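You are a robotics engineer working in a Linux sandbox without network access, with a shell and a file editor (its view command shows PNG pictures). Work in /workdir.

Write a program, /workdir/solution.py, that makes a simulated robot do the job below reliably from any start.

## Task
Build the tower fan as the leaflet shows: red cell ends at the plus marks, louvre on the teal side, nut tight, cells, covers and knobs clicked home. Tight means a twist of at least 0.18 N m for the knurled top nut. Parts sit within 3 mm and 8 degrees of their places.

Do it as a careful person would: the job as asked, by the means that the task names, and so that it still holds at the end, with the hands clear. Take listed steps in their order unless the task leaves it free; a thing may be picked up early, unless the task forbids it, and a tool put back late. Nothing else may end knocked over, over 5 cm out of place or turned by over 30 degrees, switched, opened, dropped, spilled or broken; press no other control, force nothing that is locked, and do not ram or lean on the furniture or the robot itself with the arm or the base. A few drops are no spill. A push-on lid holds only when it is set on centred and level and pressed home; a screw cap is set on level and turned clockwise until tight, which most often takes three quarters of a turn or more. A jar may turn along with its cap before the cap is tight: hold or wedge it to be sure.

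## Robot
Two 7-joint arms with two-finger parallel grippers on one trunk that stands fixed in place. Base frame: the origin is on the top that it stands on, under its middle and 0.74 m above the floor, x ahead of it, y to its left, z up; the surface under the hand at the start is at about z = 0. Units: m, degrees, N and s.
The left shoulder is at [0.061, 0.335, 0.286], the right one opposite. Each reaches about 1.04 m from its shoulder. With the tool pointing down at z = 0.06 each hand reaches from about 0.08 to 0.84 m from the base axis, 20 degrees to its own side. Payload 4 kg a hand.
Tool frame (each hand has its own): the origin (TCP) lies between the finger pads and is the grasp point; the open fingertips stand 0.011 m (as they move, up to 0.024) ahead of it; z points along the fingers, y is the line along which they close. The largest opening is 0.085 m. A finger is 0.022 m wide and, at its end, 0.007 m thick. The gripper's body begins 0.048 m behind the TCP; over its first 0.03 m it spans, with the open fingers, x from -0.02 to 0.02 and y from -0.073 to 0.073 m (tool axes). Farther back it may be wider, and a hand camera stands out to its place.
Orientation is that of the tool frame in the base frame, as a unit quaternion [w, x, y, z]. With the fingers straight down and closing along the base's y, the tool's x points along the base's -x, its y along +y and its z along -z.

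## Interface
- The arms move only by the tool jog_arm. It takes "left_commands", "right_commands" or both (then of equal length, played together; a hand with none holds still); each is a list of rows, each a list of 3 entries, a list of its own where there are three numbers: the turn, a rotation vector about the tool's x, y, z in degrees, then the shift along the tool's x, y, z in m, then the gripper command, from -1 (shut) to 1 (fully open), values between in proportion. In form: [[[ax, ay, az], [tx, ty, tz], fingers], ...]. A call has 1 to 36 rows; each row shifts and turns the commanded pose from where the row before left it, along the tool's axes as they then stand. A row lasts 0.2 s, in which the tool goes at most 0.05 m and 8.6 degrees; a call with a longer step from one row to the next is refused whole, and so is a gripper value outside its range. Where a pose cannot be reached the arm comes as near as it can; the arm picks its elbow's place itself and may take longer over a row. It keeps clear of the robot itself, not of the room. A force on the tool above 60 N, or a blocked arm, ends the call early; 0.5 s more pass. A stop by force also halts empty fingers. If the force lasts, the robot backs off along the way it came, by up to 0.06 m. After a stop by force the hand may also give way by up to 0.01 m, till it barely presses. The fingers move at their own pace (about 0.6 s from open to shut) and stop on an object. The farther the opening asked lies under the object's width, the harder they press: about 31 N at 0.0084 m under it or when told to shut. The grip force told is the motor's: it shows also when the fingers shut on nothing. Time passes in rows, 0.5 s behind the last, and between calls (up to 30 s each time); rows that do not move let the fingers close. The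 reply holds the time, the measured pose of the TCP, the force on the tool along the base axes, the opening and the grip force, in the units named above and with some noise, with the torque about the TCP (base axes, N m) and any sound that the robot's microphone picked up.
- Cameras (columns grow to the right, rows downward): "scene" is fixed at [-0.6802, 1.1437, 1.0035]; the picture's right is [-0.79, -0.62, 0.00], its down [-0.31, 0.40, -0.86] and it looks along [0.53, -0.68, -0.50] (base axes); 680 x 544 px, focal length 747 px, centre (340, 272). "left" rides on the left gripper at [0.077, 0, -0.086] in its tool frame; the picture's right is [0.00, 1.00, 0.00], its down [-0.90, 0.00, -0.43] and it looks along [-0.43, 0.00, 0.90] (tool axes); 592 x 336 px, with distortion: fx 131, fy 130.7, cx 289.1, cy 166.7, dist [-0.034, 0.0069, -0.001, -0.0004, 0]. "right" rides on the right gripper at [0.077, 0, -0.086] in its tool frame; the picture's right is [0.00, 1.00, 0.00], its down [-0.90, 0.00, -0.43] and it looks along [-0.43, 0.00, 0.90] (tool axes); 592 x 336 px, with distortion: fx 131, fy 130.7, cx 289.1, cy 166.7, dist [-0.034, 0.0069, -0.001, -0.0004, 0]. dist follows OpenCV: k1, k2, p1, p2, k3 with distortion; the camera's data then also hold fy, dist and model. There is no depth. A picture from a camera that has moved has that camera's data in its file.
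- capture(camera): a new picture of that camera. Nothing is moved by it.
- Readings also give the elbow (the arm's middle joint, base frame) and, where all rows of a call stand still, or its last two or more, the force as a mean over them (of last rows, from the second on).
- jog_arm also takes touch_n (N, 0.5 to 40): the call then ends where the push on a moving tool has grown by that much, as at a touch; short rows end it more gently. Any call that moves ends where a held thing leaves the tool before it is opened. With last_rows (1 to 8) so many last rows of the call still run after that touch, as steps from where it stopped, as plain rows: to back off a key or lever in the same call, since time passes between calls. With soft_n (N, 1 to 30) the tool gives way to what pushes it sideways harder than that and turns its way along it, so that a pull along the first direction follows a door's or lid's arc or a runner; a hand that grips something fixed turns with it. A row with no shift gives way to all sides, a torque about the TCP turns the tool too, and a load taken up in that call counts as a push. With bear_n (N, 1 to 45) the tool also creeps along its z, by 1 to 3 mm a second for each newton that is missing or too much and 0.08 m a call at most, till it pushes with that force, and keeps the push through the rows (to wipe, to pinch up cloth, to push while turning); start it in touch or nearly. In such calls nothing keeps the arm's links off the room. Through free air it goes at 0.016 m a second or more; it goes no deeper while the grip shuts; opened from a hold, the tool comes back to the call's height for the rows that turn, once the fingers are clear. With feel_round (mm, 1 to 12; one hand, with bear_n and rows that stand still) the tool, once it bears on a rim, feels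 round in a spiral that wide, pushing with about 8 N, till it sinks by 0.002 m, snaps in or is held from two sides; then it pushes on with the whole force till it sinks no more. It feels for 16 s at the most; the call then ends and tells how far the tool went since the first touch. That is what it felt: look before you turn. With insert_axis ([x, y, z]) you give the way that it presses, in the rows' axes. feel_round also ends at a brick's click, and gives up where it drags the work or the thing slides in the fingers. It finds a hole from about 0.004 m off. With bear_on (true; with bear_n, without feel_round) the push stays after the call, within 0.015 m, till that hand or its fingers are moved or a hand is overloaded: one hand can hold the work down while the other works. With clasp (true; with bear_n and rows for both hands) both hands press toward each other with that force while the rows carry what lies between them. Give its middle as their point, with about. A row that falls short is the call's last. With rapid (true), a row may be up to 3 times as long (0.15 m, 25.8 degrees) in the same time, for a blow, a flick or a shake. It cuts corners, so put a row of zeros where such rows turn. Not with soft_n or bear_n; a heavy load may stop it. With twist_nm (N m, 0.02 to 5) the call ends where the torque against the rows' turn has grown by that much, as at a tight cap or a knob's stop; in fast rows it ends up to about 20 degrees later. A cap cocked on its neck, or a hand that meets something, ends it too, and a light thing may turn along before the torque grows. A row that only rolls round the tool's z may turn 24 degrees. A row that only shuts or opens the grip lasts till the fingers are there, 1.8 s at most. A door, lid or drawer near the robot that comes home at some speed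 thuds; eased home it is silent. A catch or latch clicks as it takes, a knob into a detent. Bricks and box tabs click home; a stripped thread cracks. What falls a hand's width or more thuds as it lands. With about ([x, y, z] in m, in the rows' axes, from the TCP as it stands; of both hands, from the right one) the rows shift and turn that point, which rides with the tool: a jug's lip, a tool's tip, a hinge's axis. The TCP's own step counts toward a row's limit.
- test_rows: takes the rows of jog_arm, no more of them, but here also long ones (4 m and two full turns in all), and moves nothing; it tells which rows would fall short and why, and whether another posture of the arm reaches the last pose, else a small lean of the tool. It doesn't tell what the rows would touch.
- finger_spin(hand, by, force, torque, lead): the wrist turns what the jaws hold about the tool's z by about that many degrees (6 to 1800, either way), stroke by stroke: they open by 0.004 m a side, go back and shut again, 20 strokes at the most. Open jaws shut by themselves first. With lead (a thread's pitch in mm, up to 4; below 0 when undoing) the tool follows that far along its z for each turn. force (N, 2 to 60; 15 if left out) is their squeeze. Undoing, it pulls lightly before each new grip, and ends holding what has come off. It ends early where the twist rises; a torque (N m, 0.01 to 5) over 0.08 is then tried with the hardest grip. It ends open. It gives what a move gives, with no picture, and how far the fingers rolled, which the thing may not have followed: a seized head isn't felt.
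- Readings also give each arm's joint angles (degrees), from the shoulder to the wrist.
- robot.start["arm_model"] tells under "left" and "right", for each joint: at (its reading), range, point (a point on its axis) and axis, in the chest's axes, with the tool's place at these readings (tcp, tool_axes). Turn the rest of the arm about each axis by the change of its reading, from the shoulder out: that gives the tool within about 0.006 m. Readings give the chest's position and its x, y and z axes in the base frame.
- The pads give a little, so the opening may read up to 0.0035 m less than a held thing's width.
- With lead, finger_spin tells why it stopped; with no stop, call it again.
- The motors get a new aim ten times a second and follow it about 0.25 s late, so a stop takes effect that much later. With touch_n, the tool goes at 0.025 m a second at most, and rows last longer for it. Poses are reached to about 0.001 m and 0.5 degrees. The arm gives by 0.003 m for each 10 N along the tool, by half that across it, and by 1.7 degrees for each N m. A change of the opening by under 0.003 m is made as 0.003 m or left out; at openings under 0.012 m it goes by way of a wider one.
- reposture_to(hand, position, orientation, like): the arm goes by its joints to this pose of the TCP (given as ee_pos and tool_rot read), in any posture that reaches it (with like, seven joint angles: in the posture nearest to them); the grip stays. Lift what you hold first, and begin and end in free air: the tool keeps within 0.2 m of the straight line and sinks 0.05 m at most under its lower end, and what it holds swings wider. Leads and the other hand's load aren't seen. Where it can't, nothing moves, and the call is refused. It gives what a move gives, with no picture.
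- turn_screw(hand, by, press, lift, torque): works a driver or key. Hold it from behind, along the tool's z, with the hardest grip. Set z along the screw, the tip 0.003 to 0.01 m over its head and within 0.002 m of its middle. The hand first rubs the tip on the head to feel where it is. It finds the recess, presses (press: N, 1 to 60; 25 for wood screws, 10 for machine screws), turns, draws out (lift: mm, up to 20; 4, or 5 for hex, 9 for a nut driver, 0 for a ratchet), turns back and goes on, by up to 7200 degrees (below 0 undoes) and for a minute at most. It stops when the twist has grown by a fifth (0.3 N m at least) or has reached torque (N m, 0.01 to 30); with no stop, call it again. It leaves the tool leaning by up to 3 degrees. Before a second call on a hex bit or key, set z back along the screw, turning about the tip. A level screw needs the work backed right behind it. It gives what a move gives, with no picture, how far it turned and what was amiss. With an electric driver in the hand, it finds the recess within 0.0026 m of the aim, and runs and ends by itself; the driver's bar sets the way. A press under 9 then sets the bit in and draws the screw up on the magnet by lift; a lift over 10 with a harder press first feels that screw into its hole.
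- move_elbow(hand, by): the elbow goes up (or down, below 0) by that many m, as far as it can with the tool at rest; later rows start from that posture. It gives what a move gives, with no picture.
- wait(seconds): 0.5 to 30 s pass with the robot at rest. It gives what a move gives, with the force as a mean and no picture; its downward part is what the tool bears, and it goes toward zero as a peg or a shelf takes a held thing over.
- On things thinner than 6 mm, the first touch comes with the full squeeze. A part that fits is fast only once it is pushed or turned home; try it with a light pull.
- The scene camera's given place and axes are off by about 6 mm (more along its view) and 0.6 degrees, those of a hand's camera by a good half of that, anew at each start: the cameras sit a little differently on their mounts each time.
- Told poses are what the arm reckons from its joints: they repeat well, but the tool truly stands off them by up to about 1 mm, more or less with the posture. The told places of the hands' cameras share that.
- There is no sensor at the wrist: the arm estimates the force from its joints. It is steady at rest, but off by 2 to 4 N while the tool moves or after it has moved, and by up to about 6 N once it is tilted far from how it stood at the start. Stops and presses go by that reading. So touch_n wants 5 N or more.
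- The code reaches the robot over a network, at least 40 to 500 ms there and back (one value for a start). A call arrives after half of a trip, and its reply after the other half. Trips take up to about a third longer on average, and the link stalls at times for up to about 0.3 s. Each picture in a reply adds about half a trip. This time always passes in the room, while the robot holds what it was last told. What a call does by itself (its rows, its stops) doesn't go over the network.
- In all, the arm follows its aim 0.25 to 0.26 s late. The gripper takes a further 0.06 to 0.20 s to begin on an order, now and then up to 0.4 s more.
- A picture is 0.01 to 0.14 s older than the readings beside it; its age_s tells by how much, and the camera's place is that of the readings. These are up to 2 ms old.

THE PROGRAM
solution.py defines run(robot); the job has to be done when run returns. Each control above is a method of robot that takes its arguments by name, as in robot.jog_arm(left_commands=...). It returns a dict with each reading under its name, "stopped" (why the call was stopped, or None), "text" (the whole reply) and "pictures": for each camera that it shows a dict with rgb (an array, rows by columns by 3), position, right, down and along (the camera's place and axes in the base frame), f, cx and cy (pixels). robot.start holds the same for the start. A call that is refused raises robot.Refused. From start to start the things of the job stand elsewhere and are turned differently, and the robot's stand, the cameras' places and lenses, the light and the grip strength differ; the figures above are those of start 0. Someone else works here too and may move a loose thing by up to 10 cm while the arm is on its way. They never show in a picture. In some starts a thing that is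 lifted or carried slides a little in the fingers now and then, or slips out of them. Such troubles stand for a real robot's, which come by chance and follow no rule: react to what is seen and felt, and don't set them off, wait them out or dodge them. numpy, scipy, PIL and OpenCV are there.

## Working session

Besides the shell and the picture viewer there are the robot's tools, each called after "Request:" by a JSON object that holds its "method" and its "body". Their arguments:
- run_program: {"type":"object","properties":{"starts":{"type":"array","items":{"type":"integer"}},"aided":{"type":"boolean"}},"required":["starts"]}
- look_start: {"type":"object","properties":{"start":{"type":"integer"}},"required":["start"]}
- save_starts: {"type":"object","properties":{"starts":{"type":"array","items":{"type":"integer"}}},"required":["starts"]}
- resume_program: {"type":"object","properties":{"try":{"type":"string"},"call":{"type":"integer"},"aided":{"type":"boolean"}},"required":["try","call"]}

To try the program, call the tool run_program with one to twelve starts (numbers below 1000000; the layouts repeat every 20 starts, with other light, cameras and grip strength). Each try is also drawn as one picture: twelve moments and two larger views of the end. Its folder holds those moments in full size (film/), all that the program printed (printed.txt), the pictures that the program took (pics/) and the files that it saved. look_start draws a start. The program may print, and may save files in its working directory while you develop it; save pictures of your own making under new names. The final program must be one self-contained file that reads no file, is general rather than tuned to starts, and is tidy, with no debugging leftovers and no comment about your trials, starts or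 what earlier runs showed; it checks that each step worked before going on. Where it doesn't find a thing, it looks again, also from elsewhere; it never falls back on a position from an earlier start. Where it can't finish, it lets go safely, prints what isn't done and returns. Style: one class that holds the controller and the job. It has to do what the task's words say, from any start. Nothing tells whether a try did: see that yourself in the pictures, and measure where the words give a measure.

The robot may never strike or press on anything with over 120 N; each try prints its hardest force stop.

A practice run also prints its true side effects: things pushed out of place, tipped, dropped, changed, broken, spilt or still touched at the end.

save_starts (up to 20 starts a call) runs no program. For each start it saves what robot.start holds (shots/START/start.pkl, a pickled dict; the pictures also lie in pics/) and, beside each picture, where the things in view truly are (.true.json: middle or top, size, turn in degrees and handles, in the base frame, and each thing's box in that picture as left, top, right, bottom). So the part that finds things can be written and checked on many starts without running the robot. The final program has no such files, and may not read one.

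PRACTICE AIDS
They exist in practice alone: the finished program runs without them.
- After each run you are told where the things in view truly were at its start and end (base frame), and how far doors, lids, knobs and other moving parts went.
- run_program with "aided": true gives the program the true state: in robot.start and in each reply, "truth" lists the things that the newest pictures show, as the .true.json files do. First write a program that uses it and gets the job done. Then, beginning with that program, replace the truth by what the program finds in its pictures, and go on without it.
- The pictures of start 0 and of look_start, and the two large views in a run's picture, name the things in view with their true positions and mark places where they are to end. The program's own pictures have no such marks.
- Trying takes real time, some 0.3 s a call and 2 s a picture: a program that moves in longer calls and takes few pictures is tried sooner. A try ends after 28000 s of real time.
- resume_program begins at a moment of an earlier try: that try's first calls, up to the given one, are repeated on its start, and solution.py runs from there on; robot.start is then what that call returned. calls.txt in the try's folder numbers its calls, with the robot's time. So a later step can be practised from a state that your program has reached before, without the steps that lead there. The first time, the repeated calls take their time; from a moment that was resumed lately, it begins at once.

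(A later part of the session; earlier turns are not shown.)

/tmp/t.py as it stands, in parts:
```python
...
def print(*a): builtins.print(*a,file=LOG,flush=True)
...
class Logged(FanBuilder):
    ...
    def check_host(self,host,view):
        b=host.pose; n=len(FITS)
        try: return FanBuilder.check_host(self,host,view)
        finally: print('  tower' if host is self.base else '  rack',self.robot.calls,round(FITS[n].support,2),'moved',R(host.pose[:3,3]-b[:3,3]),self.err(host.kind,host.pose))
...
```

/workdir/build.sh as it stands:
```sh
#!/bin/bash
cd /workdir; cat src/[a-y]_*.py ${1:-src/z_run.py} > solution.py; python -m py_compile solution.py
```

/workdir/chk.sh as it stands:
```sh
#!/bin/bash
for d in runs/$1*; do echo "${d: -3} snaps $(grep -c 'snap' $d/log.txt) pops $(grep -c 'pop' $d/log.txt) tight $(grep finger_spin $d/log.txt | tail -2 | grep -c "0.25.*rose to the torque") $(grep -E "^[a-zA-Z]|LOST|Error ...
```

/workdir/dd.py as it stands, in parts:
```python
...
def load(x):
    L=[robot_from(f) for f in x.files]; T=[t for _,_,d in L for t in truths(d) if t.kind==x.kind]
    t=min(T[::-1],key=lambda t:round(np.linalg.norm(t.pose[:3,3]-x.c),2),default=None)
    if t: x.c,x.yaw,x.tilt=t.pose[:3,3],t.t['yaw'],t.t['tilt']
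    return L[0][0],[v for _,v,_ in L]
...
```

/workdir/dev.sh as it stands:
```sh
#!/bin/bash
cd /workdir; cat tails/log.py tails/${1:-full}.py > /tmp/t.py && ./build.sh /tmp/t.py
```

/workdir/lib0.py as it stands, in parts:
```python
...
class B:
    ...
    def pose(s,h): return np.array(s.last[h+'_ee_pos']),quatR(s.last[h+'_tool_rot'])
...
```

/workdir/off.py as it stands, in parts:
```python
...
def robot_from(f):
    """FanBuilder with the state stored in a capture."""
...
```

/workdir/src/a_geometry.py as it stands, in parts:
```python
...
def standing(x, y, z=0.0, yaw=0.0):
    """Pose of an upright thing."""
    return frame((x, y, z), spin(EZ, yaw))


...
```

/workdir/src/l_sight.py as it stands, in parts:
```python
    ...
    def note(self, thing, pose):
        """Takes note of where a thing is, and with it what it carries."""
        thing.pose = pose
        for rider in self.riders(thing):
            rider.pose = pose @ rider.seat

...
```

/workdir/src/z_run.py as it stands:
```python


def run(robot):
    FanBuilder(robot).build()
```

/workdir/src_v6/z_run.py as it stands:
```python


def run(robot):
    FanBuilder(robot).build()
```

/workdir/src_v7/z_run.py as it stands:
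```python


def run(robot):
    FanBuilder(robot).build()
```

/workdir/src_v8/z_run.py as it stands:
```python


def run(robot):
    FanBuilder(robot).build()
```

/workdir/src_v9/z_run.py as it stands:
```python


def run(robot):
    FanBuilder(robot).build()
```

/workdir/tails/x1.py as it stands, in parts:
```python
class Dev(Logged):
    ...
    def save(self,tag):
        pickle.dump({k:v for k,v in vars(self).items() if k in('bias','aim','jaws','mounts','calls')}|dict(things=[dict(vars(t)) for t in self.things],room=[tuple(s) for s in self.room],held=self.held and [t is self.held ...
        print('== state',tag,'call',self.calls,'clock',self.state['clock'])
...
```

```bash
cd /workdir && ./build.sh && export OMP_NUM_THREADS=1 OPENBLAS_NUM_THREADS=1 && grep -n "finger_spin" runs/037_start204/calls.txt | head -2; python - <<'E'
import glob,json,re
fs=sorted(glob.glob('/workdir/runs/037_start204/pics/*.json'))
print(' '.join(f"{f.split('/')[-1][:5]}{[round(x*100) for x in json.load(open(f))['position']]}" for f in fs[-95:]).replace(', ',','))
E
grep -h "nut" runs/027_start144/log.txt runs/031_start164/log.txt runs/032_start184/log.txt | cut -c1-200 | grep -v "#" | head -20
```

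```text
725:725 1582.1 s finger_spin
734:734 1626.9 s finger_spin
275_l[32,-12,21] 287_l[36,48,10] 298_l[32,-12,24] 301_l[32,-12,22] 313_r[32,-28,26] 321_r[14,-17,40] 324_r[14,-17,25] 337_l[28,-20,27] 349_r[41,-44,25] 357_r[32,-21,38] 360_r[32,-20,23] 372_l[31,-20,30] 382_r[47,-41,25] 391_r[24,-9,39] 394_r[24,-8,34] 404_r[31,-13,27] 413_r[47,-41,28] 422_r[21,-24,41] 425_r[21,-24,37] 436_r[30,-18,27] 444_r[3,-65,14] 453_r[31,-20,28] 456_r[31,-20,25] 468_l[29,-22,29] 481_r[21,-47,8] 487_l[34,12,38] 492_l[20,19,34] 495_l[36,46,38] 500_l[23,61,37] 504_l[-13,61,37] 508_l[-7,18,37] 512_l[32,23,37] 516_r[35,-11,38] 519_r[22,-11,34] 524_r[31,-36,38] 527_r[15,-61,37] 530_r[-11,-68,37] 534_r[-11,-16,37] 537_r[34,-17,36] 545_l[26,-28,18] 552_r[-3,-52,22] 558_r[14,-55,18] 563_r[29,-42,18] 570_r[22,-46,8] 574_r[28,-39,9] 580_l[34,6,38] 583_l[24,21,34] 586_l[36,44,38] 590_l[18,62,37] 594_l[-12,65,37] 598_l[-14,13,37] 602_l[38,16,37] 606_r[39,-10,38] 609_r[21,-7,34] 613_r[33,-29,38] 616_r[16,-58,36] 619_r[-9,-63,37] 625_r[-12,-10,37] 629_r[32,-29,36] 637_l[26,-35,14] 642_l[21,-19,22] 648_r[-1,-54,22] 652_r[21,-53,18] 660_r[22,-46,9] 666_l[36,13,38] 669_l[19,4,34] 673_l[36,39,38] 676_l[17,69,37] 679_l[-14,64,37] 684_l[-13,17,37] 688_l[30,23,37] 692_r[33,-18,38] 696_r[24,-11,34] 701_r[32,-44,38] 704_r[16,-59,37] 707_r[-8,-61,37] 711_r[-6,-23,43] 715_r[28,-20,36] 725_l[25,-35,15] 731_r[5,-58,22] 735_r[25,-49,18] 742_r[21,-47,8] 757_r[38,-11,10] 764_l[43,-4,17] 772_l[28,-24,31] 775_l[28,-24,28] 786_l[14,-17,31] 809_r[37,-49,12] 818_r[30,-20,26] 821_r[30,-20,23] 834_l[18,-25,31] 845_r[26,-53,12] 854_r[35,-21,26] 857_r[35,-21,23] 867_r[26,-11,31]
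  things base(219,-186) rack(387,-394) side(351,-329) side(375,-372) louvre(396,-454) mesh(438,-430) cover(283,108) cover(200,192) plate(75,-568) cell(246,-6) cell(36,110) drum(423,380) drum(344,206) 
== nut call 424 clock 885.3 cpu 43
  aim 431 nut [0.48, 0.48] [0.51, 0.51] moved [0.8, -1.9, -0.0] err [2.5, -2.6, -0.0] yaw 0 tilt 0.0/0
  aim 445 nut [0.63, 0.63] [0.75, 0.75] moved [1.1, -0.1, -0.0] err [2.1, -2.1, -0.0] yaw 0 tilt 0.0/0
  set down nut [286.0, -15.0, 10.0] err [2.1, -2.1, -0.0] yaw 0 tilt 0.0/0
  things base(218,-187) rack(387,-394) knob(281,-437) knob(181,-451) nut(286,-15) MISSING []
  aim 450 nut [0.57, 0.59] [0.73, 0.74] moved [-1.5, 0.2, -0.0] err [0.6, -1.9, -0.0] yaw 0 tilt 0.0/0
  things base(217,-185) rack(385,-394) side(349,-328) side(373,-372) louvre(394,-453) mesh(436,-430) cover(281,109) cover(199,192) plate(73,-568) cell(244,-7) cell(35,111) drum(421,381) drum(214,324) 
  things base(217,-186) rack(385,-394) louvre(394,-454) mesh(436,-430) plate(74,-568) knob(180,-450) knob(279,-437) nut(122,-383) MISSING []
== nut call 488 clock 1021.5 cpu 74
  aim 496 nut [0.51, 0.5] [0.54, 0.54] moved [-0.4, -0.9, 0.0] err [0.0, -1.9, -0.0] yaw 0 tilt 0.0/0
  aim 509 nut [0.54, 0.54] [0.68, 0.69] moved [0.2, -0.1, 0.0] err [-0.8, -1.1, 0.0] yaw 0 tilt 0.0/0
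  set down nut [375.0, -60.0, 10.0] err [-0.8, -1.1, 0.0] yaw 0 tilt 0.0/0
  things base(217,-185) rack(386,-394) knob(180,-450) knob(279,-437) nut(375,-60) MISSING []
  aim 515 nut [0.58, 0.6] [0.73, 0.74] moved [-0.0, 1.8, 0.0] err [-0.9, 0.7, 0.0] yaw 0 tilt 0.0/0
  things base(217,-186) rack(386,-395) side(350,-329) side(374,-373) louvre(395,-454) mesh(437,-431) cover(200,192) cover(282,107) plate(75,-568) cell(244,-8) cell(36,111) drum(422,380) drum(215,323) 
== nut call 431 clock 879.5 cpu 74
  aim 439 nut [0.43, 0.25] [0.43, 0.34, 0.28, 0.25, 0.43, 0.17] moved [0.4, -0.7, -0.0] err [0.7, -1.8, -0.0] yaw 0 tilt 0.0/0
  aim 453 nut [0.54, 0.54] [0.7, 0.7, 0.05] moved [0.6, 0.4, -0.0] err [0.6, -1.6, -0.0] yaw 0 tilt 0.0/0
  set down nut [361.0, 60.0, 10.0] err [0.6, -1.6, -0.0] yaw 0 tilt 0.0/0
```

```bash
cd /workdir && cat src/f_finding.py
```

```text
# ---------------------------------------------------------------- finding things by their colours

# Limits of log red/green, log blue/green and log brightness, each against the table beside the spot,
# and how softly they end.
ANY = (-9, 9)
COLOURS = {
    "table": ((-0.03, 0.03), (-0.03, 0.03), (-0.3, 0.12), (0.04, 0.04, 0.2)),
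    "white": ((0.0, 0.13), (-0.19, -0.08), (0.1, 9), (0.08, 0.05, 0.4)),
    "cream": ((0.08, 0.25), (-0.36, -0.21), (0.2, 9), (0.08, 0.05, 0.4)),
    "shadow": ((-0.04, 0.04), (-0.04, 0.04), (-0.8, 0), (0.05, 0.05, 0.2)),
    "grey": ((-0.05, 0.3), (-0.4, 0.05), (-9, 9), (0.08, 0.08, 1)),
    "tan": ((0.1, 0.4), (-0.8, -0.24), (-1, 9), (0.08, 0.06, 0.4)),
    "pale": ((-0.04, 0.12), (-0.12, 0.04), (0.28, 9), (0.08, 0.06, 0.26)),
    "dark": ((-0.05, 0.6), (-0.6, 0.05), (-9, -0.3), (0.08, 0.08, 0.27)),
    "black": ((-0.2, 0.3), (-0.3, 0.2), (-9, -1.0), (0.2, 0.2, 0.6)),
    "green": ((-9, -0.4), (-9, -0.35), ANY, (0.25, 0.17, 1)),
    "red": ((0.45, 9), (-0.35, 0.15), ANY, (0.28, 0.15, 1)),
    "teal": ((-9, -0.35), (-0.17, 0.05), ANY, (0.25, 0.1, 1)),
    "blue": ((-9, -0.15), (0.18, 9), ANY, (0.12, 0.1, 1)),
}
LIGHT_COLOURS = ("white", "cream", "tan", "pale", "grey")  # these cannot be told apart in glare
Sighting = namedtuple("Sighting", "pose score support")
UNSEEN = Sighting(None, 0.0, 0.0)
CELL = 3 * MM
TABLE_GREY = 105
WORKTOP = ((-0.18, 0.6), (-0.84, 0.66))
OFF_THE_TABLE = [block((-9e5, -150), (-9e5, 9e5), (-9e5, 2))] + [
    block((-9e5, 9e5), y, (-9e5, 2)) for y in ((-9e5, -810), (630, 9e5))]


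def score_of(seen):
    return seen.score


def make_view(hand, picture, mount, opening, solids):
    """A hand camera's picture, with what the robot leaves clear in it, its tints against the table and its glare."""
    axes = np.column_stack([picture[name] for name in ("right", "down", "along")])
    told = frame(picture["position"], Rotation.from_matrix(axes).as_matrix())
    lens = (picture["f"], picture["fy"], picture["cx"], picture["cy"], *picture["dist"])
    beads = hand_beads(opening)
    beads = beads[beads[:, 0] < 0.03]
    beads = np.column_stack([apply(told @ inverse(CAMERA), beads[:, :3]), beads[:, 3] + 1.5 * MM])
    image = cv2.GaussianBlur(picture["rgb"].astype(np.float32), (0, 0), 0.5)
    view = View(hand, image, told, twisted(told, mount), lens, solids, beads, None, None)

    size, logs = image.shape[1::-1], np.log(image + 3)
    tint = np.dstack([logs[..., 0] - logs[..., 1], logs[..., 2] - logs[..., 1], logs.mean(2)])
    coarse = cv2.resize(tint, None, fx=0.25, fy=0.25, interpolation=cv2.INTER_AREA)
    points = back_project(view, 4.0 * np.indices(coarse.shape[:2])[::-1].transpose(1, 2, 0) + 1.5)
    clear = ~hidden(points, view.pose[:3, 3], solids, beads).reshape(coarse.shape[:2])
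    on_table = clear & (np.abs(points[:, :2] - (0.16, -0.07)) < (0.23, 0.46)).all(1).reshape(clear.shape)
    table = np.median(coarse[on_table if on_table.sum() > 50 else clear], axis=0)
    gain = np.float32(np.clip(TABLE_GREY / np.exp(table[2]), 1, 2))
    for _ in range(3):
        weight = (clear * np.exp(-0.5 * (((coarse - table) / (0.03, 0.03, 0.2)) ** 2).sum(2)))[..., None]
        spread = cv2.GaussianBlur(np.dstack([weight * (coarse - table), weight]), (0, 0), 4)
        table = table + spread[..., :3] / (spread[..., 3:] + 0.05)
    glare = (image[..., :2].max(2) > 247) & (image[..., :2].min(2) > 215)
    tint = np.dstack([tint - cv2.resize(table, size), glare]).astype(np.float32)
    return view._replace(image=image * gain, clear=cv2.resize(clear.astype(np.float32), size), tint=tint)


def coloured(tints, colour):
    """How well tints match a colour, from 0 to 1."""
    *limits, softness = COLOURS[colour]
    low, high = np.array(limits).T
    match = (1 - np.maximum(low - tints[..., :3], tints[..., :3] - high) / softness).clip(0, 1).prod(-1)
    return np.maximum(match, tints[..., 3]) if colour in LIGHT_COLOURS else match


def colour_share(views, points, colour, others=()):
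    """How much of a colour the views show at each point, and how well they see it."""
    total, seen = np.zeros(len(points)), np.zeros(len(points))
    for view in views:
        eye = view.pose[:3, 3]
        weight = (0.3 / np.linalg.norm(points - eye, axis=1).clip(0.2)) ** 3
        near = np.flatnonzero(weight > 0.1)
        pixels = project(view, points[near])
        in_sight = in_picture(view, pixels) & ~hidden(points[near], eye, others)
        weight = weight[near] * in_sight * sample(view.clear, pixels)
        total[near] += weight * coloured(sample(view.tint, pixels), colour)
        seen[near] += weight
    return total / (seen + 0.03), seen


def lattice(area, height):
    """Points a CELL apart over an area (its x limits and its y limits), as x by y by 3."""
    x, y = (np.arange(low, high + CELL / 2, CELL) for low, high in area)
    return np.stack(np.broadcast_arrays(x[:, None], y, height), -1)


def stencils(kind, pose):
    """A level slice through each coloured piece of a thing, and the table round it, with a weight for each point."""
    result = []
    for colour, solid in [(kind.colour, kind.solids[0])] + kind.spots:
        solid = posed(pose, [solid])[0]
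        extent = np.abs(solid.pose[:3, :3]) @ solid.half
        reach = np.ceil((np.abs(solid.pose[:2, 3] - pose[:2, 3]) + extent[:2]) / CELL + 3) * CELL
        height = solid.pose[2, 3] + extent[2] * (0.95 if abs(solid.pose[2, 2]) > 0.9 or not solid.radius else 0.4)
        points = lattice(np.column_stack([pose[:2, 3] - reach, pose[:2, 3] + reach]), height)
        apart = distance(solid, points)
        inside, ring = apart < 0, (apart > CELL) & (apart < 3 * CELL)
        result.append((colour, points, inside / max(inside.sum(), 1) - ring / ring.sum()))
    body = kind.solids[0]
    reach = np.ceil((body.half.max() if is_round(body) else np.linalg.norm(body.half[:2])) / CELL + 9) * CELL
    points = lattice(pose[:2, 3:] + (-reach, reach), 0)
    ring = np.abs(np.linalg.norm((points - pose[:3, 3])[..., :2], axis=2) - reach + 2 * CELL) < 2 * CELL
    return result + [("table", points, ring / ring.sum())]


def overall(scores):
    """One score from those of a thing's stencils."""
    *pieces, table = np.clip(scores, 0, 1)
    return (np.exp(np.log(np.add(pieces, 0.03)).mean(0)) - 0.03) * np.minimum(table / 0.6, 1)


def likeness(views, kind, pose, others=()):
    """How well the views show a thing's colours inside it and not round it, from 0 to 1."""
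    scores = []
    for colour, points, weights in stencils(kind, pose):
        shares, seen = colour_share(views, points[weights != 0], colour, others)
        seen, inside = seen.clip(0, 0.3), weights[weights != 0] > 0
        within, around = (shares[k] @ seen[k] / (seen[k].sum() + 0.02 * k.sum() + 1e-9) for k in (inside, ~inside))
        scores.append(within - around)
    return float(max(overall(scores), 0))


def likely_poses(views, kind, rest, area, others, count):
    """The likeliest free places in an area for a thing that rests like `rest`, but for its place and its yaw."""
    first = posed(rest, kind.solids)[0]
    is_disc = is_round(first) and abs(first.pose[2, 2]) > 0.9
    yaws = [0] if is_disc else np.arange(0, 360 if kind.spots else 180, 5 if first.half.max() > 0.05 else 10)
    padded = np.array(area) + np.array([-1, 1]) * np.ceil(first.half.max() / CELL + 6) * CELL
    maps, scores = {}, []
    for yaw in yaws:
        pieces = []
        for colour, points, weights in stencils(kind, standing(0, 0, 0, yaw) @ rest):
            layer = colour, round(points[0, 0, 2], 3)
            if layer not in maps:
                grid = lattice(padded, layer[1])
                maps[layer] = colour_share(views, grid.reshape(-1, 3), colour)[0].reshape(grid.shape[:2])
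            pieces.append(cv2.filter2D(maps[layer], -1, weights))
        scores.append(overall(pieces))
    best, turn = np.max(scores, 0), np.argmax(scores, 0)
    within = ((grid[..., :2] >= np.array(area)[:, 0]) & (grid[..., :2] <= np.array(area)[:, 1])).all(-1)
    peaks = np.argwhere(within & (best == maximum_filter(best, 7)) & (best > 0.02))
    poses = [standing(*grid[i, j, :2], 0, yaws[turn[i, j]]) @ rest for i, j in peaks[np.argsort(-best[tuple(peaks.T)])]]
    return list(itertools.islice((pose for pose in poses if is_free(kind, pose, others)), count))


def is_free(kind, pose, others):
    """Whether a thing can be at `pose` without lying deep in other things."""
    beads = beads_in(posed(pose, kind.solids[:1]))
    return clearance(others, beads[None, :, :3], beads[:, 3])[0] > -5 * MM


def nearest_views(views, pose, count):
    """The views that see a place from nearest."""
    seen = [colour_share([view], pose[None, :3, 3], "table")[1][0] for view in views]
    return [views[k] for k in np.argsort(seen)[::-1][:count] if seen[k] > 0]


def sighting(views, kind, pose, others):
    """A thing fitted near `pose` on the table, and how sure it is that it is there, from 0 to 1."""
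    views = nearest_views(views, pose, 6)
    if not views:
        return Sighting(pose, 0.0, 0.0)
    fit = fit_shape(views, kind.solids, pose, (3, 3, 0, 0, 0, 3), others + posed(pose, kind.extras))
    return Sighting(fit.pose, float(np.sqrt(fit.support * likeness(views, kind, fit.pose, others))), fit.support)


def front_wall(views, others):
    """Solids for the cartons and the leaning leaflet that stand where the free table ends."""
    grid = lattice(((0.3, 0.62), WORKTOP[1]), 0)
    shares, seen = colour_share(views, grid.reshape(-1, 3), "table", others)
    taken = clearance(others, grid.reshape(-1, 1, 3), np.zeros(1)) < 8 * MM
    shares[taken], seen[taken] = 1, 1
    evidence = gaussian_filter1d(((shares - 0.35) * seen.clip(0, 0.2)).reshape(grid.shape[:2]), 3, axis=1).cumsum(0)
    known = evidence.max(0) > 0.8
    y = grid[0, :, 1]
    front = np.interp(y, y[known], grid[evidence.argmax(0), 0, 0][known]) if known.any() else np.full(len(y), 0.38)
    strips, solids = np.array_split(np.arange(len(y)), 25), []
    fronts = np.array([np.percentile(front[strip], 25) / MM for strip in strips])
    fronts[1:-1] = np.maximum(fronts[1:-1], np.minimum(fronts[:-2], fronts[2:]) - 10)
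    for strip, x in zip(strips, fronts):
        across = y[strip[0]] / MM - 2, y[strip[-1]] / MM + 2
        solids += [block((x, 900), across, (0, 185)), block((x + 50, 900), across, (0, 290))]
    return solids
```

```bash
cd /workdir && python - <<'E'
from PIL import Image, ImageDraw
import glob
fs=[glob.glob(f'/workdir/runs/037_start204/pics/{n}_*.png')[0] for n in (481,570,574,660,742,757)]
W=Image.new('RGB',(592*3,336*2))
for i,f in enumerate(fs):
    im=Image.open(f).convert('RGB'); ImageDraw.Draw(im).text((5,5),f[-13:],fill=(255,255,0)); W.paste(im,(592*(i%3),336*(i//3)))
W.save('v/a.png')
E
```

```text
(no output)
```

View /workdir/v/a.png

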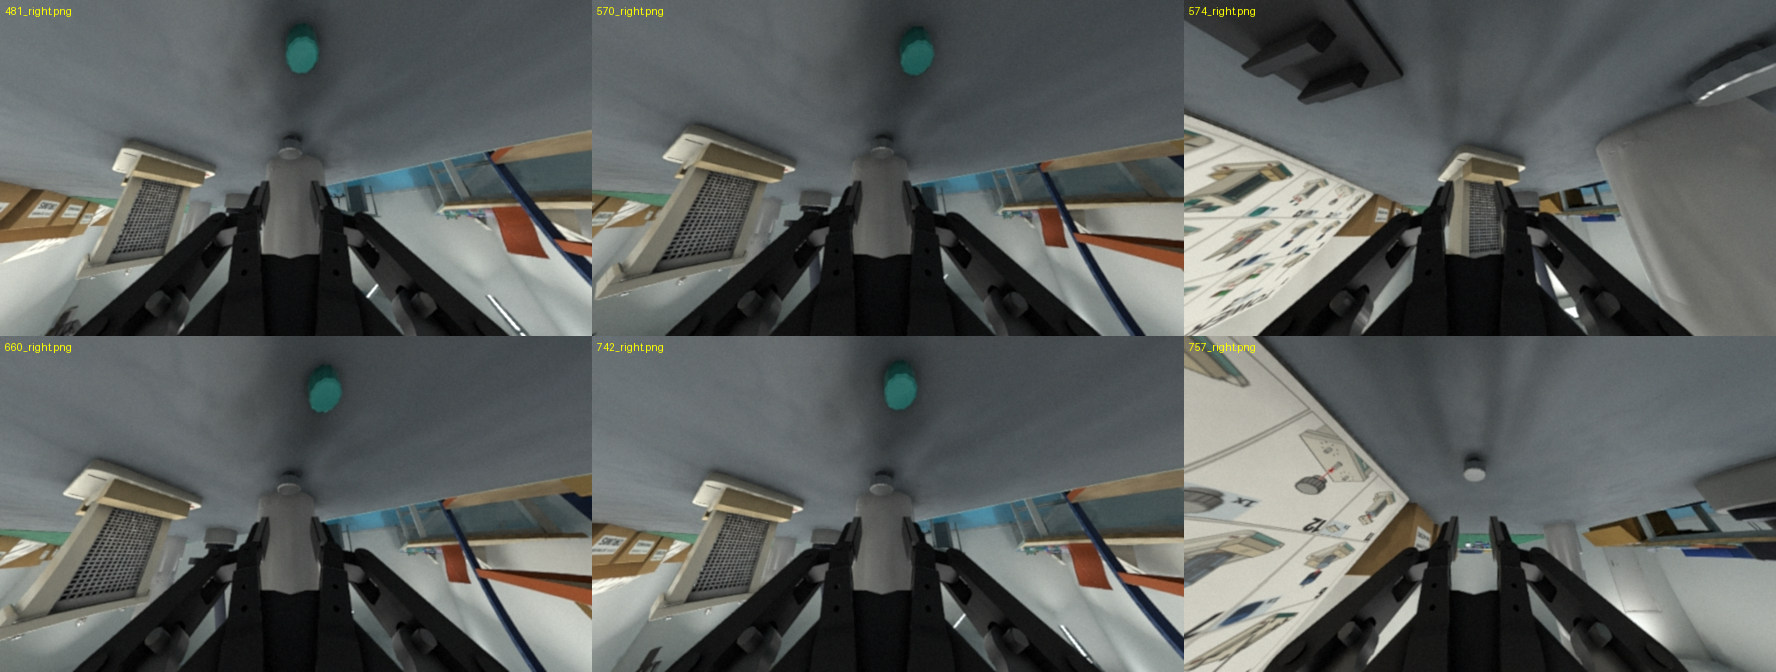

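```bash
cd /workdir && ./dev.sh full && rm -rf runs/03[4-6]_* runs/03[89]_* runs/04[01]_*; df -h . | tail -1
```

```text
/dev/vda        252G  8.2G   74G  11% /
```

Request:
{"method": "run_program", "body": {"starts": [200,204], "aided": true}}

```text
start 200: the program ran to its end; ended at 2544 s after 1110 calls; force stops 0; side effects: none; picture: runs/042_start200/film.png
truly, at the start (base frame, m): tower base middle [0.22, -0.071, 0.076], turned -7.0 degrees; ring motor middle [0.385, 0.344, 0.009], turned -140.0 degrees; top plate middle [0.217, -0.279, 0.011], turned 166.0 degrees; impeller drum middle [0.277, 0.064, 0.016], turned -124.0 degrees; impeller drum middle [0.063, 0.144, 0.016], turned -135.0 degrees; impeller drum middle [-0.006, 0.133, 0.016], turned 167.0 degrees; grooved side middle [0.37, -0.24, 0.065], turned 73.0 degrees; grooved side middle [0.356, -0.287, 0.065], turned -107.0 degrees; slatted louvre middle [0.312, -0.359, 0.065], turned -107.0 degrees; intake mesh middle [0.358, -0.373, 0.065], turned -107.0 degrees; knurled top nut middle [-0.033, -0.267, 0.01], turned 121.0 degrees; tower cell middle [0.175, 0.058, 0.009], turned 162.0 degrees; cell cover middle [0.146, 0.205, 0.011], turned -108.0 degrees; fluted knob middle [-0.048, -0.35, 0.007], turned 39.0 degrees; tower cell middle [0.279, 0.227, 0.009], turned -133.0 degrees; cell cover middle [0.195, 0.339, 0.011], turned -65.0 degrees
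truly, at the end (base frame, m): tower base middle [0.22, -0.071, 0.076], turned -7.0 degrees; top plate middle [0.22, -0.071, 0.137], turned 173.0 degrees; grooved side middle [0.191, -0.068, 0.073], turned 172.0 degrees; grooved side middle [0.249, -0.075, 0.073], turned -8.0 degrees; slatted louvre middle [0.217, -0.094, 0.073], turned -7.0 degrees; intake mesh middle [0.223, -0.049, 0.073], turned -7.0 degrees; knurled top nut middle [0.22, -0.071, 0.15], turned 159.0 degrees; cell cover middle [0.225, -0.026, 0.025], turned -7.0 degrees; fluted knob middle [0.194, -0.068, 0.147], turned -88.0 degrees; cell cover middle [0.214, -0.117, 0.025], turned -7.0 degrees; fluted knob middle [0.245, -0.074, 0.147], turned 16.0 degrees; carton of drums middle [0.543, 0.525, 0.055], turned -92.0 degrees; carton of covers middle [0.549, -0.515, 0.055], turned -88.0 degrees; carton of louvres middle [0.543, -0.325, 0.085], turned -89.0 degrees; carton of ring motors middle [0.549, 0.335, 0.07], turned -91.0 degrees; slotted block middle [0.348, -0.311, 0.012], turned -107.0 degrees

start 204: the program ran to its end; ended at 1307 s after 568 calls; force stops 0; side effects: none; picture: runs/042_start204/film.png
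truly, at the start (base frame, m): tower base middle [0.217, -0.185, 0.076], turned 169.0 degrees; ring motor middle [0.367, -0.19, 0.009], turned -141.0 degrees; top plate middle [0.074, -0.567, 0.011], turned -121.0 degrees; impeller drum middle [0.342, 0.206, 0.016], turned -101.0 degrees; impeller drum middle [0.215, 0.324, 0.016], turned -114.0 degrees; impeller drum middle [0.421, 0.381, 0.016], turned -134.0 degrees; grooved side middle [0.35, -0.328, 0.065], turned 119.0 degrees; grooved side middle [0.374, -0.372, 0.065], turned -61.0 degrees; slatted louvre middle [0.394, -0.453, 0.065], turned -61.0 degrees; intake mesh middle [0.436, -0.43, 0.065], turned -61.0 degrees; tower cell middle [0.035, 0.111, 0.009], turned -144.0 degrees; cell cover middle [0.282, 0.109, 0.011], turned -105.0 degrees; fluted knob middle [0.18, -0.45, 0.007], turned -158.0 degrees; tower cell middle [0.244, -0.007, 0.009], turned -99.0 degrees; cell cover middle [0.2, 0.193, 0.011], turned -52.0 degrees; fluted knob middle [0.279, -0.437, 0.007], turned 161.0 degrees
truly, at the end (base frame, m): tower base middle [0.219, -0.184, 0.076], turned 169.0 degrees; top plate middle [0.219, -0.185, 0.137], turned -12.0 degrees; grooved side middle [0.191, -0.179, 0.073], turned 169.0 degrees; grooved side middle [0.248, -0.19, 0.073], turned -11.0 degrees; slatted louvre middle [0.224, -0.163, 0.073], turned -11.0 degrees; intake mesh middle [0.214, -0.207, 0.073], turned 169.0 degrees; knurled top nut middle [0.219, -0.184, 0.15], turned -16.0 degrees; cell cover middle [0.21, -0.23, 0.025], turned 169.0 degrees; fluted knob middle [0.245, -0.19, 0.147], turned -126.0 degrees; cell cover middle [0.228, -0.139, 0.025], turned -11.0 degrees; fluted knob middle [0.194, -0.18, 0.147],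 turned 169.0 degrees; slotted block middle [0.386, -0.394, 0.012], turned -61.0 degrees; carton of louvres middle [0.593, -0.425, 0.085], turned -89.0 degrees; carton of drums middle [0.593, 0.425, 0.055], turned -92.0 degrees
```

```bash
cd /workdir && ./chk.sh 042; grep "aim.*nut" runs/042_start204/log.txt | cut -c1-200; grep -n "LOST\|INSPECT\|BRING\|set down\|RECOVER\|NUDGE\|^[a-z]\|^==" runs/042_start200/log.txt | cut -c1-190
```

```text
200 snaps 6 pops 0 tight 2   LOST 442;nut: no grip suits the nut;END 1110 2543.9;
204 snaps 6 pops 0 tight 2 END 568 1307.3;
  aim 435 nut [0.43, 0.43] [0.5, 0.5, 0.5] moved [0.8, -0.1, -0.0] err [2.0, -0.5, -0.0] yaw 0 tilt 0.0/0
  aim 450 nut [0.59, 0.6] [0.73, 0.73] moved [0.3, -1.0, -0.0] err [1.3, 0.0, -0.0] yaw 0 tilt 0.0/0
  aim 455 nut [0.59, 0.58] [0.74, 0.74] moved [-0.7, -1.4, -0.0] err [0.6, -1.3, -0.0] yaw 0 tilt 0.0/0
1:== looking round call 2 clock 4.0 cpu 1
3:== making room call 55 clock 115.6 cpu 44
4:== first cell call 55 clock 115.6 cpu 44
17:== second cell call 89 clock 207.9 cpu 47
30:== first cover call 124 clock 282.6 cpu 49
43:== second cover call 154 clock 331.6 cpu 51
58:== ring motor call 188 clock 388.1 cpu 53
68:== first drum call 210 clock 426.5 cpu 54
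78:== second drum call 233 clock 468.4 cpu 56
88:== third drum call 255 clock 501.4 cpu 57
100:== first side call 280 clock 545.2 cpu 58
114:== second side call 310 clock 596.9 cpu 59
128:== louvre call 343 clock 665.3 cpu 61
142:== mesh call 374 clock 721.2 cpu 63
156:== top plate call 403 clock 771.5 cpu 64
169:== nut call 434 clock 823.5 cpu 65
170:  BRING_OUT 434 [([-32.0, -266.0, 10.0], 0)]
173:  LOST 442 jog_arm [-33.0, -262.0, 73.0] after 6.5 s  stopped in row 3 (left hand): the held thing left the tool; the comma
174:nut: the nut has left the fingers
175:  RECOVER 442
176:  INSPECT 530 nut [-32.0, -267.0, 10.0] sup 0.84 ([-27.0, -199.0, 10.0], 'err [0.5, 0.1, 0.0] yaw 0 tilt 180.0/180')
177:  INSPECT 559 nut [-27.0, -199.0, 10.0] sup 0.84 ([-27.0, -199.0, 10.0], 'err [0.4, -0.0, 0.0] yaw 0 tilt 180.0/180')
179:  BRING_OUT 559 [([-27.0, -199.0, 10.0], 180)]
183:  set down nut [315.0, 105.0, 12.0] err [342.0, 304.0, 2.1] yaw 0 tilt 90.0/180
184:  INSPECT 616 nut [315.0, 105.0, 10.0] sup 0.71 ([315.0, 104.0, 12.0], 'err [0.3, 0.3, 0.1] yaw 0 tilt 90.0/90')
186:  BRING_OUT 616 [([315.0, 104.0, 12.0], 90)]
190:  set down nut [345.0, 90.0, 12.0] err [30.0, -14.0, 0.1] yaw 0 tilt 90.0/90
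191:  INSPECT 665 nut [345.0, 90.0, 10.0] sup 0.63 ([345.0, 91.0, 12.0], 'err [0.7, -0.0, -0.9] yaw 0 tilt 90.0/90')
193:  BRING_OUT 665 [([345.0, 91.0, 12.0], 90)]
197:  set down nut [330.0, 90.0, 12.0] err [-14.0, -1.0, -0.9] yaw 0 tilt 90.0/90
198:  INSPECT 713 nut [330.0, 90.0, 10.0] sup 0.67 ([330.0, 89.0, 12.0], 'err [0.9, 0.2, 0.1] yaw 0 tilt 90.0/90')
200:  BRING_OUT 713 [([330.0, 89.0, 12.0], 90)]
204:  set down nut [300.0, 120.0, 12.0] err [-29.0, 31.0, 0.1] yaw 0 tilt 90.0/90
205:  INSPECT 761 nut [300.0, 120.0, 10.0] sup 0.69 ([301.0, 119.0, 12.0], 'err [-0.3, 0.3, 0.1] yaw 0 tilt 90.0/90')
207:nut: no grip suits the nut
208:  RECOVER 761
209:  INSPECT 838 nut [302.0, 120.0, 10.0] sup 0.65 ([301.0, 120.0, 12.0], 'err [-0.4, 0.6, 0.1] yaw 0 tilt 90.0/90')
211:  BRING_OUT 838 [([301.0, 120.0, 12.0], 90)]
215:  set down nut [300.0, 105.0, 12.0] err [-1.0, -14.0, 0.1] yaw 0 tilt 90.0/90
216:  INSPECT 886 nut [300.0, 105.0, 10.0] sup 0.69 ([300.0, 106.0, 12.0], 'err [0.4, 0.6, 0.1] yaw 0 tilt 90.0/90')
218:  BRING_OUT 886 [([300.0, 106.0, 12.0], 90)]
222:  set down nut [270.0, 105.0, 12.0] err [-30.0, 0.0, 0.1] yaw 0 tilt 90.0/90
223:  INSPECT 934 nut [270.0, 105.0, 10.0] sup 0.61 ([271.0, 104.0, 12.0], 'err [0.5, 0.4, -0.9] yaw 0 tilt 90.0/90')
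225:  BRING_OUT 934 [([271.0, 104.0, 12.0], 90)]
229:  set down nut [330.0, 165.0, 10.0] err [60.0, 61.0, -3.0] yaw 0 tilt 0.0/90
230:  INSPECT 992 nut [330.0, 165.0, 10.0] sup 0.78 ([329.0, 164.0, 10.0], 'err [-0.3, 0.2, -0.0] yaw 0 tilt 0.0/0')
261:== first knob call 1037 clock 2409.5 cpu 515
274:== second knob call 1072 clock 2468.5 cpu 517
```

```bash
cd /workdir && export OMP_NUM_THREADS=1 OPENBLAS_NUM_THREADS=1 && cat > y1.py <<'E'
exec(open('/workdir/off.py').read())
rng=np.random.default_rng(1)
for tag in sys.argv[1:]:
    out=[]
    for run in sorted(glob.glob('runs/032*')):
        f=sorted(glob.glob(f'{run}/cap*{tag}.pkl'))[0]
        s,v,d=robot_from(f); true=s.base.pose.copy(); r=''
        for off in (standing(0,0,0,20),standing(.01,.009,0,-9),standing(-.06,.05,0,0)):
            s.note(s.base,true@off)
            try:
                s.check_host(s.base,v); l,a=gap(s.base.pose,true); r+='o' if l<.004 and a<3 else 'W'
            except Setback: r+='-'
        out.append(r)
    print(tag,' '.join(out),flush=True)
E
python y1.py put_cell put_cover put_drum put_side put_louvre put_plate put_nut put_knob press_knob; cat src/e_edges.py | sed -n 1,200p
```

```text
put_cell ooo ooo Woo ooo WWo ooo ooo ooo ooo ooo WWo ooo
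put_cover ooo ooo ooo ooo ooo ooo ooo ooo ooo -W- ooo ooo
put_drum ooo ooo --- ooo --- ooo --- --- --- ooo ooo ooo
put_side W-- -W- WW- --- --- W-- --- --- -W- -o- --- -W-
put_louvre Woo WWW ooo --- --- --o -WW --- WWW ooo ooo ooo
put_plate --- --- --- --- --- --- --- --- --- --- --- ---
put_nut --- --- --- --- oWo ooo ooo oWo --- --- --- ---
put_knob --- --- --- --- --- --- --- --- --- --- --- ---
press_knob WWW ooo ooo ooo ooo ooo ooo ooo ooo ooW ooo ooo


# ---------------------------------------------------------------- fitting shapes to pictures

View = namedtuple("View", "hand image told pose lens solids beads clear tint")
Edges = namedtuple("Edges", "points pull rim offsets strength peaks")
Fit = namedtuple("Fit", "pose support evidence")
CAMERA = frame((0.077, 0, -0.086), spin(EY, -25.48) @ spin(EZ, 90))
DRAWS = np.random.default_rng(1).normal(size=(1500, 6)).clip(-2.2, 2.2) * np.linspace(0, 1, 1500)[:, None] ** 0.2


def looking_at(place, reach, azimuth, elevation):
    """The tool's pose for its camera to look at a place from some distance and direction."""
    camera = pointing_down(azimuth, elevation - 90) @ spin(EZ, 90)
    return frame(place - reach * camera[:, 2], camera) @ inverse(CAMERA)


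def project(view, points):
    """Where points show in a picture; those behind the camera land outside it."""
    local = (points - view.pose[:3, 3]) @ view.pose[:3, :3]
    x, y = ((local[..., k] / local[..., 2].clip(1e-3)).clip(-3, 3) for k in (0, 1))
    fx, fy, cx, cy, k1, k2, p1, p2, k3 = view.lens
    r = x * x + y * y
    scale = 1 + r * (k1 + r * (k2 + r * k3))
    pixels = np.stack([fx * (x * scale + 2 * p1 * x * y + p2 * (r + 2 * x * x)) + cx,
                       fy * (y * scale + p1 * (r + 2 * y * y) + 2 * p2 * x * y) + cy], -1)
    return np.where(local[..., 2:] > 0.01, pixels, -99.0)


def back_project(view, pixels, height=0.0):
    """The points at a height that pixels show; far away for those that look upward."""
    fx, fy, cx, cy, *distortion = view.lens
    flat = cv2.undistortPoints(pixels.reshape(-1, 1, 2).astype(float),
                               np.array([[fx, 0, cx], [0, fy, cy], [0, 0, 1]]), np.array(distortion))[:, 0]
    rays = np.column_stack([flat, np.ones(len(flat))]) @ view.pose[:3, :3].T
    return view.pose[:3, 3] + rays * (height - view.pose[2, 3]) / rays[:, 2:].clip(None, -1e-3)


def in_picture(view, pixels, border=3):
    return ((pixels > border) & (pixels < np.array(view.image.shape[1::-1]) - 1 - border)).all(-1)


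def sample(image, pixels):
    flat = pixels.reshape(-1, 2).astype(np.float32)
    grid = np.resize(flat, (len(flat) // 1000 + 1, 1000, 2))
    values = cv2.remap(image, grid, None, cv2.INTER_LINEAR, borderMode=cv2.BORDER_REPLICATE)
    return values.reshape(-1, *image.shape[2:])[:len(flat)].reshape(pixels.shape[:-1] + image.shape[2:])


def hidden(points, eye, solids, beads=None):
    """Which points the solids and spheres hide from an eye."""
    result = np.zeros(len(points), bool)
    if not len(points):
        return result
    rays = eye - points
    middle = points.mean(0)
    spread, sight = np.linalg.norm(points - middle, axis=1).max(), eye - middle
    for solid in solids:
        offset = solid.pose[:3, 3] - middle
        beside = offset - sight * np.clip(offset @ sight / (sight @ sight), 0, 1)
        if np.linalg.norm(beside) > spread + np.linalg.norm(solid.half):
            continue
        start, way = (points - solid.pose[:3, 3]) @ solid.pose[:3, :3], rays @ solid.pose[:3, :3] + 1e-12
        half = solid.half - 0.4 * MM
        if not is_round(solid):
            half = half - np.array([0.3, 0.3, 0]) * solid.radius
        ends = np.sort([(-half - start) / way, (half - start) / way], axis=0)
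        enter, leave = ends[0].max(1).clip(0), ends[1].min(1).clip(None, 1)
        crossed = enter < leave
        if is_round(solid):
            nearest = (-(start * way)[:, :2].sum(1) / (way * way)[:, :2].sum(1)).clip(enter, leave)
            crossed &= np.linalg.norm((start + nearest[:, None] * way)[:, :2], axis=1) < half[0]
        result |= crossed
    if beads is not None:
        toward = unit(-rays)
        along = (toward @ (beads[:, :3] - eye).T).clip(0, np.linalg.norm(rays, axis=1)[:, None])
        squared = ((beads[:, :3] - eye) ** 2).sum(1) - 2 * along * (toward @ (beads[:, :3] - eye).T) + along ** 2
        result |= (squared < beads[:, 3] ** 2).any(1)
    return result


def perimeter(solid, spacing):
    """Points round a solid's cross-section, and their outward normals."""
    corners = (solid.half[:2] - solid.radius) * np.array([[1, 1], [-1, 1], [-1, -1], [1, -1]])
    points, normals = [], []
    for k, corner in enumerate(corners):
        count = max(3, int(np.ceil(1.57 * solid.radius / spacing))) if solid.radius else 0
        angles = (k + (np.arange(count) + 0.5) / max(count, 1)) * np.pi / 2
        arc = np.column_stack([np.cos(angles), np.sin(angles)])
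        side = corners[(k + 1) % 4] - corner
        count = int(np.ceil(np.linalg.norm(side) / spacing - 1e-6))
        normal = np.array([-np.sin(k * np.pi / 2), np.cos(k * np.pi / 2)])
        points += [corner + solid.radius * arc,
                   corner + solid.radius * normal + np.outer((np.arange(count) + 0.5) / max(count, 1), side)]
        normals += [arc, np.tile(normal, (count, 1))]
    return np.vstack(points), np.vstack(normals)


def outline(solid, eye, spacing):
    """Points on the edges of a solid that face an eye, their tangents, and which of them are on its silhouette."""
    eye = apply(inverse(solid.pose), eye)
    ring, normals = perimeter(solid, spacing)
    facing = ((eye[:2] - ring) * normals).sum(1) > 0
    rows = []
    for sign in (1, -1):
        lid = sign * eye[2] > solid.half[2]
        height = np.full(len(ring), sign * solid.half[2])
        rows.append(np.column_stack([ring, height, -normals[:, 1], normals[:, 0], 0 * height, facing != lid])
                    [facing | lid])
    count = int(np.ceil(2 * solid.half[2] / spacing))
    heights = ((np.arange(count) + 0.5) / count * 2 - 1) * solid.half[2]
    turning = facing != np.roll(facing, -1)
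    sharp = facing & ((normals * np.roll(normals, -1, 0)).sum(1) < 0.5)
    for k in np.flatnonzero(turning | sharp):
        between = normals[k] + normals[(k + 1) % len(ring)]
        centre = np.sign(between) * (solid.half[:2] - solid.radius)
        away = eye[:2] - centre
        share = min(solid.radius / np.linalg.norm(away), 1)
        across = np.array([-away[1], away[0]]) * np.sqrt(1 - share ** 2)
        x, y = centre + solid.radius * unit(share * away + across * np.sign(across @ between))
        rows.append(np.array([(x, y, z, 0, 0, 1, turning[k]) for z in heights]))
    rows = np.vstack(rows)
    return apply(solid.pose, rows[:, :3]), rows[:, 3:6] @ solid.pose[:3, :3].T, rows[:, 6] > 0


def visible_outline(view, solids, others, spacing=2.0):
    """The edge points of solids that a view can show, about `spacing` pixels apart."""
    eye = view.pose[:3, 3]
    spacing *= np.linalg.norm(solids[0].pose[:3, 3] - eye) / view.lens[0]
    points, tangents, rim = map(np.concatenate, zip(*(outline(solid, eye, spacing) for solid in solids)))
    keep = in_picture(view, project(view, points))
    keep[keep] = ~hidden(points[keep], eye, solids + others + view.solids, view.beads)
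    return points[keep], tangents[keep], rim[keep]


def measure(view, solids, others, reach):
    """The picture's contrast across each visible edge point of the solids, up to `reach` pixels from it."""
    points, tangents, rim = visible_outline(view, solids, others)
    pixels = project(view, points)
    slopes = np.stack([project(view, points + 1e-4 * axis) - pixels for axis in np.eye(3)], -1) / 1e-4
    along = unit((slopes @ tangents[..., None])[..., 0])
    across = along[:, ::-1] * (1, -1)
    offsets = np.arange(-np.ceil(reach) - 1, np.ceil(reach) + 1.1, 0.5)
    lines = pixels[:, None] + offsets[:, None] * across[:, None]
    profile = sum(sample(view.image, lines + shift * along[:, None]) for shift in (-0.8, 0, 0.8)) / 3
    slope = gaussian_filter1d(profile, 1.0, axis=1, order=1, mode="nearest") * 2
    grey = slope.mean(2, keepdims=True)
    slope = np.sqrt(grey[..., 0] ** 2 + 2 * ((slope - grey) ** 2).mean(2))
    before, after = np.roll(slope, 1, 1), np.roll(slope, -1, 1)
    is_peak = (slope > before) & (slope >= after) & (np.abs(offsets) < offsets[-1] - 0.7)
    peaks = np.where(is_peak, offsets + 0.25 * (after - before) / (2 * slope - before - after + 1e-6), 99.0)
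    return Edges(points, (across[:, None] @ slopes)[:, 0], rim, offsets, slope ** 2 / (slope ** 2 + 7.0 ** 2), peaks)


def leverage(edges, pivot):
    """By how many pixels each edge point moves across its edge for a twist in the pivot's axes."""
    turn = np.cross(edges.points - pivot[:3, 3], edges.pull)
    return np.hstack([edges.pull @ pivot[:3, :3], turn @ pivot[:3, :3]])


def nearest_peaks(edges, expected, window):
    """For each edge point the likeliest contrast peak near its expected offset, and how much that counts."""
    weights = edges.strength * np.exp(-0.5 * ((edges.peaks - expected[:, None]) / window) ** 2)
    best = (np.arange(len(weights)), weights.argmax(1))
    return edges.peaks[best], weights[best] * np.where(edges.rim, 1.0, 0.5)


def merits(edges, offsets):
    """How well each set of offsets (sets x points) lies on contrast peaks."""
    closeness = np.exp(-0.5 * ((edges.peaks[:, None] - edges.offsets[:, None]) / 0.8) ** 2)
    table = (edges.strength[:, None] * closeness).max(2) * np.where(edges.rim, 1.0, 0.5)[:, None]
    index = np.rint(2 * (offsets - edges.offsets[0])).astype(int).clip(0, len(edges.offsets) - 1)
    return table[np.arange(len(table)), index].sum(1)


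def settle(edge_sets, levers, start, sigma, prior):
    """The parameters, from `start` on, that bring the edge points onto peaks; `prior` and `sigma` hold them."""
    values = start
    for window in (1.3, 1.0, 0.7, 0.6):
        normal, right = np.eye(len(sigma)), prior / sigma
        for edges, lever in zip(edge_sets, levers):
            peaks, weights = nearest_peaks(edges, lever @ values, window)
            weighted = (lever * sigma).T * weights / 0.6 ** 2
            normal, right = normal + weighted @ (lever * sigma), right + weighted @ peaks
        values = np.linalg.solve(normal, right) * sigma
    return values


def fit_shape(views, solids, pose, spread, others=(), pivot=None, rounds=2):
    """Fits solids at about `pose` to the pictures' edges.

    `spread` is how far it may be off along and about the pivot's axes (mm and degrees).
    """
    sigma = np.r_[np.multiply(spread[:3], MM), np.radians(spread[3:])] + 1e-7
    pivot = frame(pose[:3, 3]) if pivot is None else pivot
    in_pivot, total = inverse(pivot) @ pose, np.zeros(6)
    size = max(np.linalg.norm(apply(in_pivot, s.pose[:3, 3])) + np.linalg.norm(s.half) for s in solids)
    slack = 2 * max(sigma[:3].max(), size * sigma[3:].max())
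    for attempt in range(rounds):
        reaches = [2 if attempt else min(2 + slack * v.lens[0] / gap(v.pose, pose)[0], 14) for v in views]
```

```bash
cd /workdir && sed -n 200,260p src/e_edges.py; cat runs/0[23]*/log.txt | awk '$1=="tower"{h[int($3*20)]++} $1=="rack"{r[int($3*20)]++} END{for(i=0;i<22;i++) print i/20,h[i],r[i]}' | tr '\n' ';'
```

```text
        reaches = [2 if attempt else min(2 + slack * v.lens[0] / gap(v.pose, pose)[0], 14) for v in views]
        edge_sets = [measure(view, posed(pose, solids), list(others), reach) for view, reach in zip(views, reaches)]
        levers = [leverage(edges, twisted(pivot, total)) for edges in edge_sets]
        twist = np.zeros(6)
        if not attempt:
            merit = sum(merits(edges, (DRAWS * sigma) @ lever.T) for edges, lever in zip(edge_sets, levers))
            twist = DRAWS[np.argmax(merit - 0.4 * ((DRAWS * (sigma > 1e-6)) ** 2).sum(1))] * sigma
        twist = settle(edge_sets, levers, twist, sigma, -total)
        total = total + twist
        pose = twisted(pivot, total) @ in_pivot
    found = np.concatenate([nearest_peaks(e, lever @ twist, 0.7)[1][e.rim] for e, lever in zip(edge_sets, levers)])
    return Fit(pose, float(found.sum() / (len(found) + 3)), float(found.sum() / (len(found) + 19)))


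def shows_at(view, solids, pose, others):
    """Whether a picture shows the solids at `pose` rather than a little way off."""
    close = fit_shape([view], solids, pose, (0.7, 0.7, 1.5, 0.7, 0.7, 0.5), others)
    wide = fit_shape([view], solids, pose, (5, 5, 1.5, 3, 3, 3), others, rounds=3)
    return wide.evidence < close.evidence + 0.07 or gap(wide.pose, pose)[0] < 4 * MM


def fit_mount(views, solids, pose, others=()):
    """A hand camera's offset on its mount and the pose of an upright thing, from several views of that thing."""
    sigma = np.r_[3 * MM, 3 * MM, 6 * MM, np.radians([0.35] * 3), np.full(2, 10 * MM), np.radians(3)]
    total = np.zeros(9)
    for attempt in range(5):
        views = [view._replace(pose=twisted(view.told, total[:6])) for view in views]
        edge_sets = [measure(view, posed(pose, solids), list(others), 2 if attempt else 9) for view in views]
        levers = [np.hstack([-leverage(edges, view.pose), leverage(edges, frame(pose[:3, 3]))[:, [0, 1, 5]]])
                  for edges, view in zip(edge_sets, views)]
        change = np.zeros(9)
        if not attempt:
            draws = np.random.default_rng(2).normal(size=(6000, 9)) * sigma * np.r_[[0.7] * 6, [0.3] * 3]
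            change = draws[np.argmax(sum(merits(e, draws @ lever.T) for e, lever in zip(edge_sets, levers)))]
        change = settle(edge_sets, levers, change, sigma, -total)
        total += change
        pose = shifted(frame(pose[:3, 3], spin(EZ, np.degrees(change[8])) @ pose[:3, :3]), np.r_[change[6:8], 0])
    support = [nearest_peaks(e, lever @ change, 0.7)[1][e.rim].sum() / (e.rim.sum() + 1)
               for e, lever in zip(edge_sets, levers)]
    return total[:6], pose, sorted(support)[1]
0  ;0.05  ;0.1  ;0.15  ;0.2  ;0.25  ;0.3 1 ;0.35 3 ;0.4 8 ;0.45 14 ;0.5 42 3;0.55 178 7;0.6 457 36;0.65 782 33;0.7 703 62;0.75 307 65;0.8 52 23;0.85 19 ;0.9 7 ;0.95  ;1  ;1.05  ;
```

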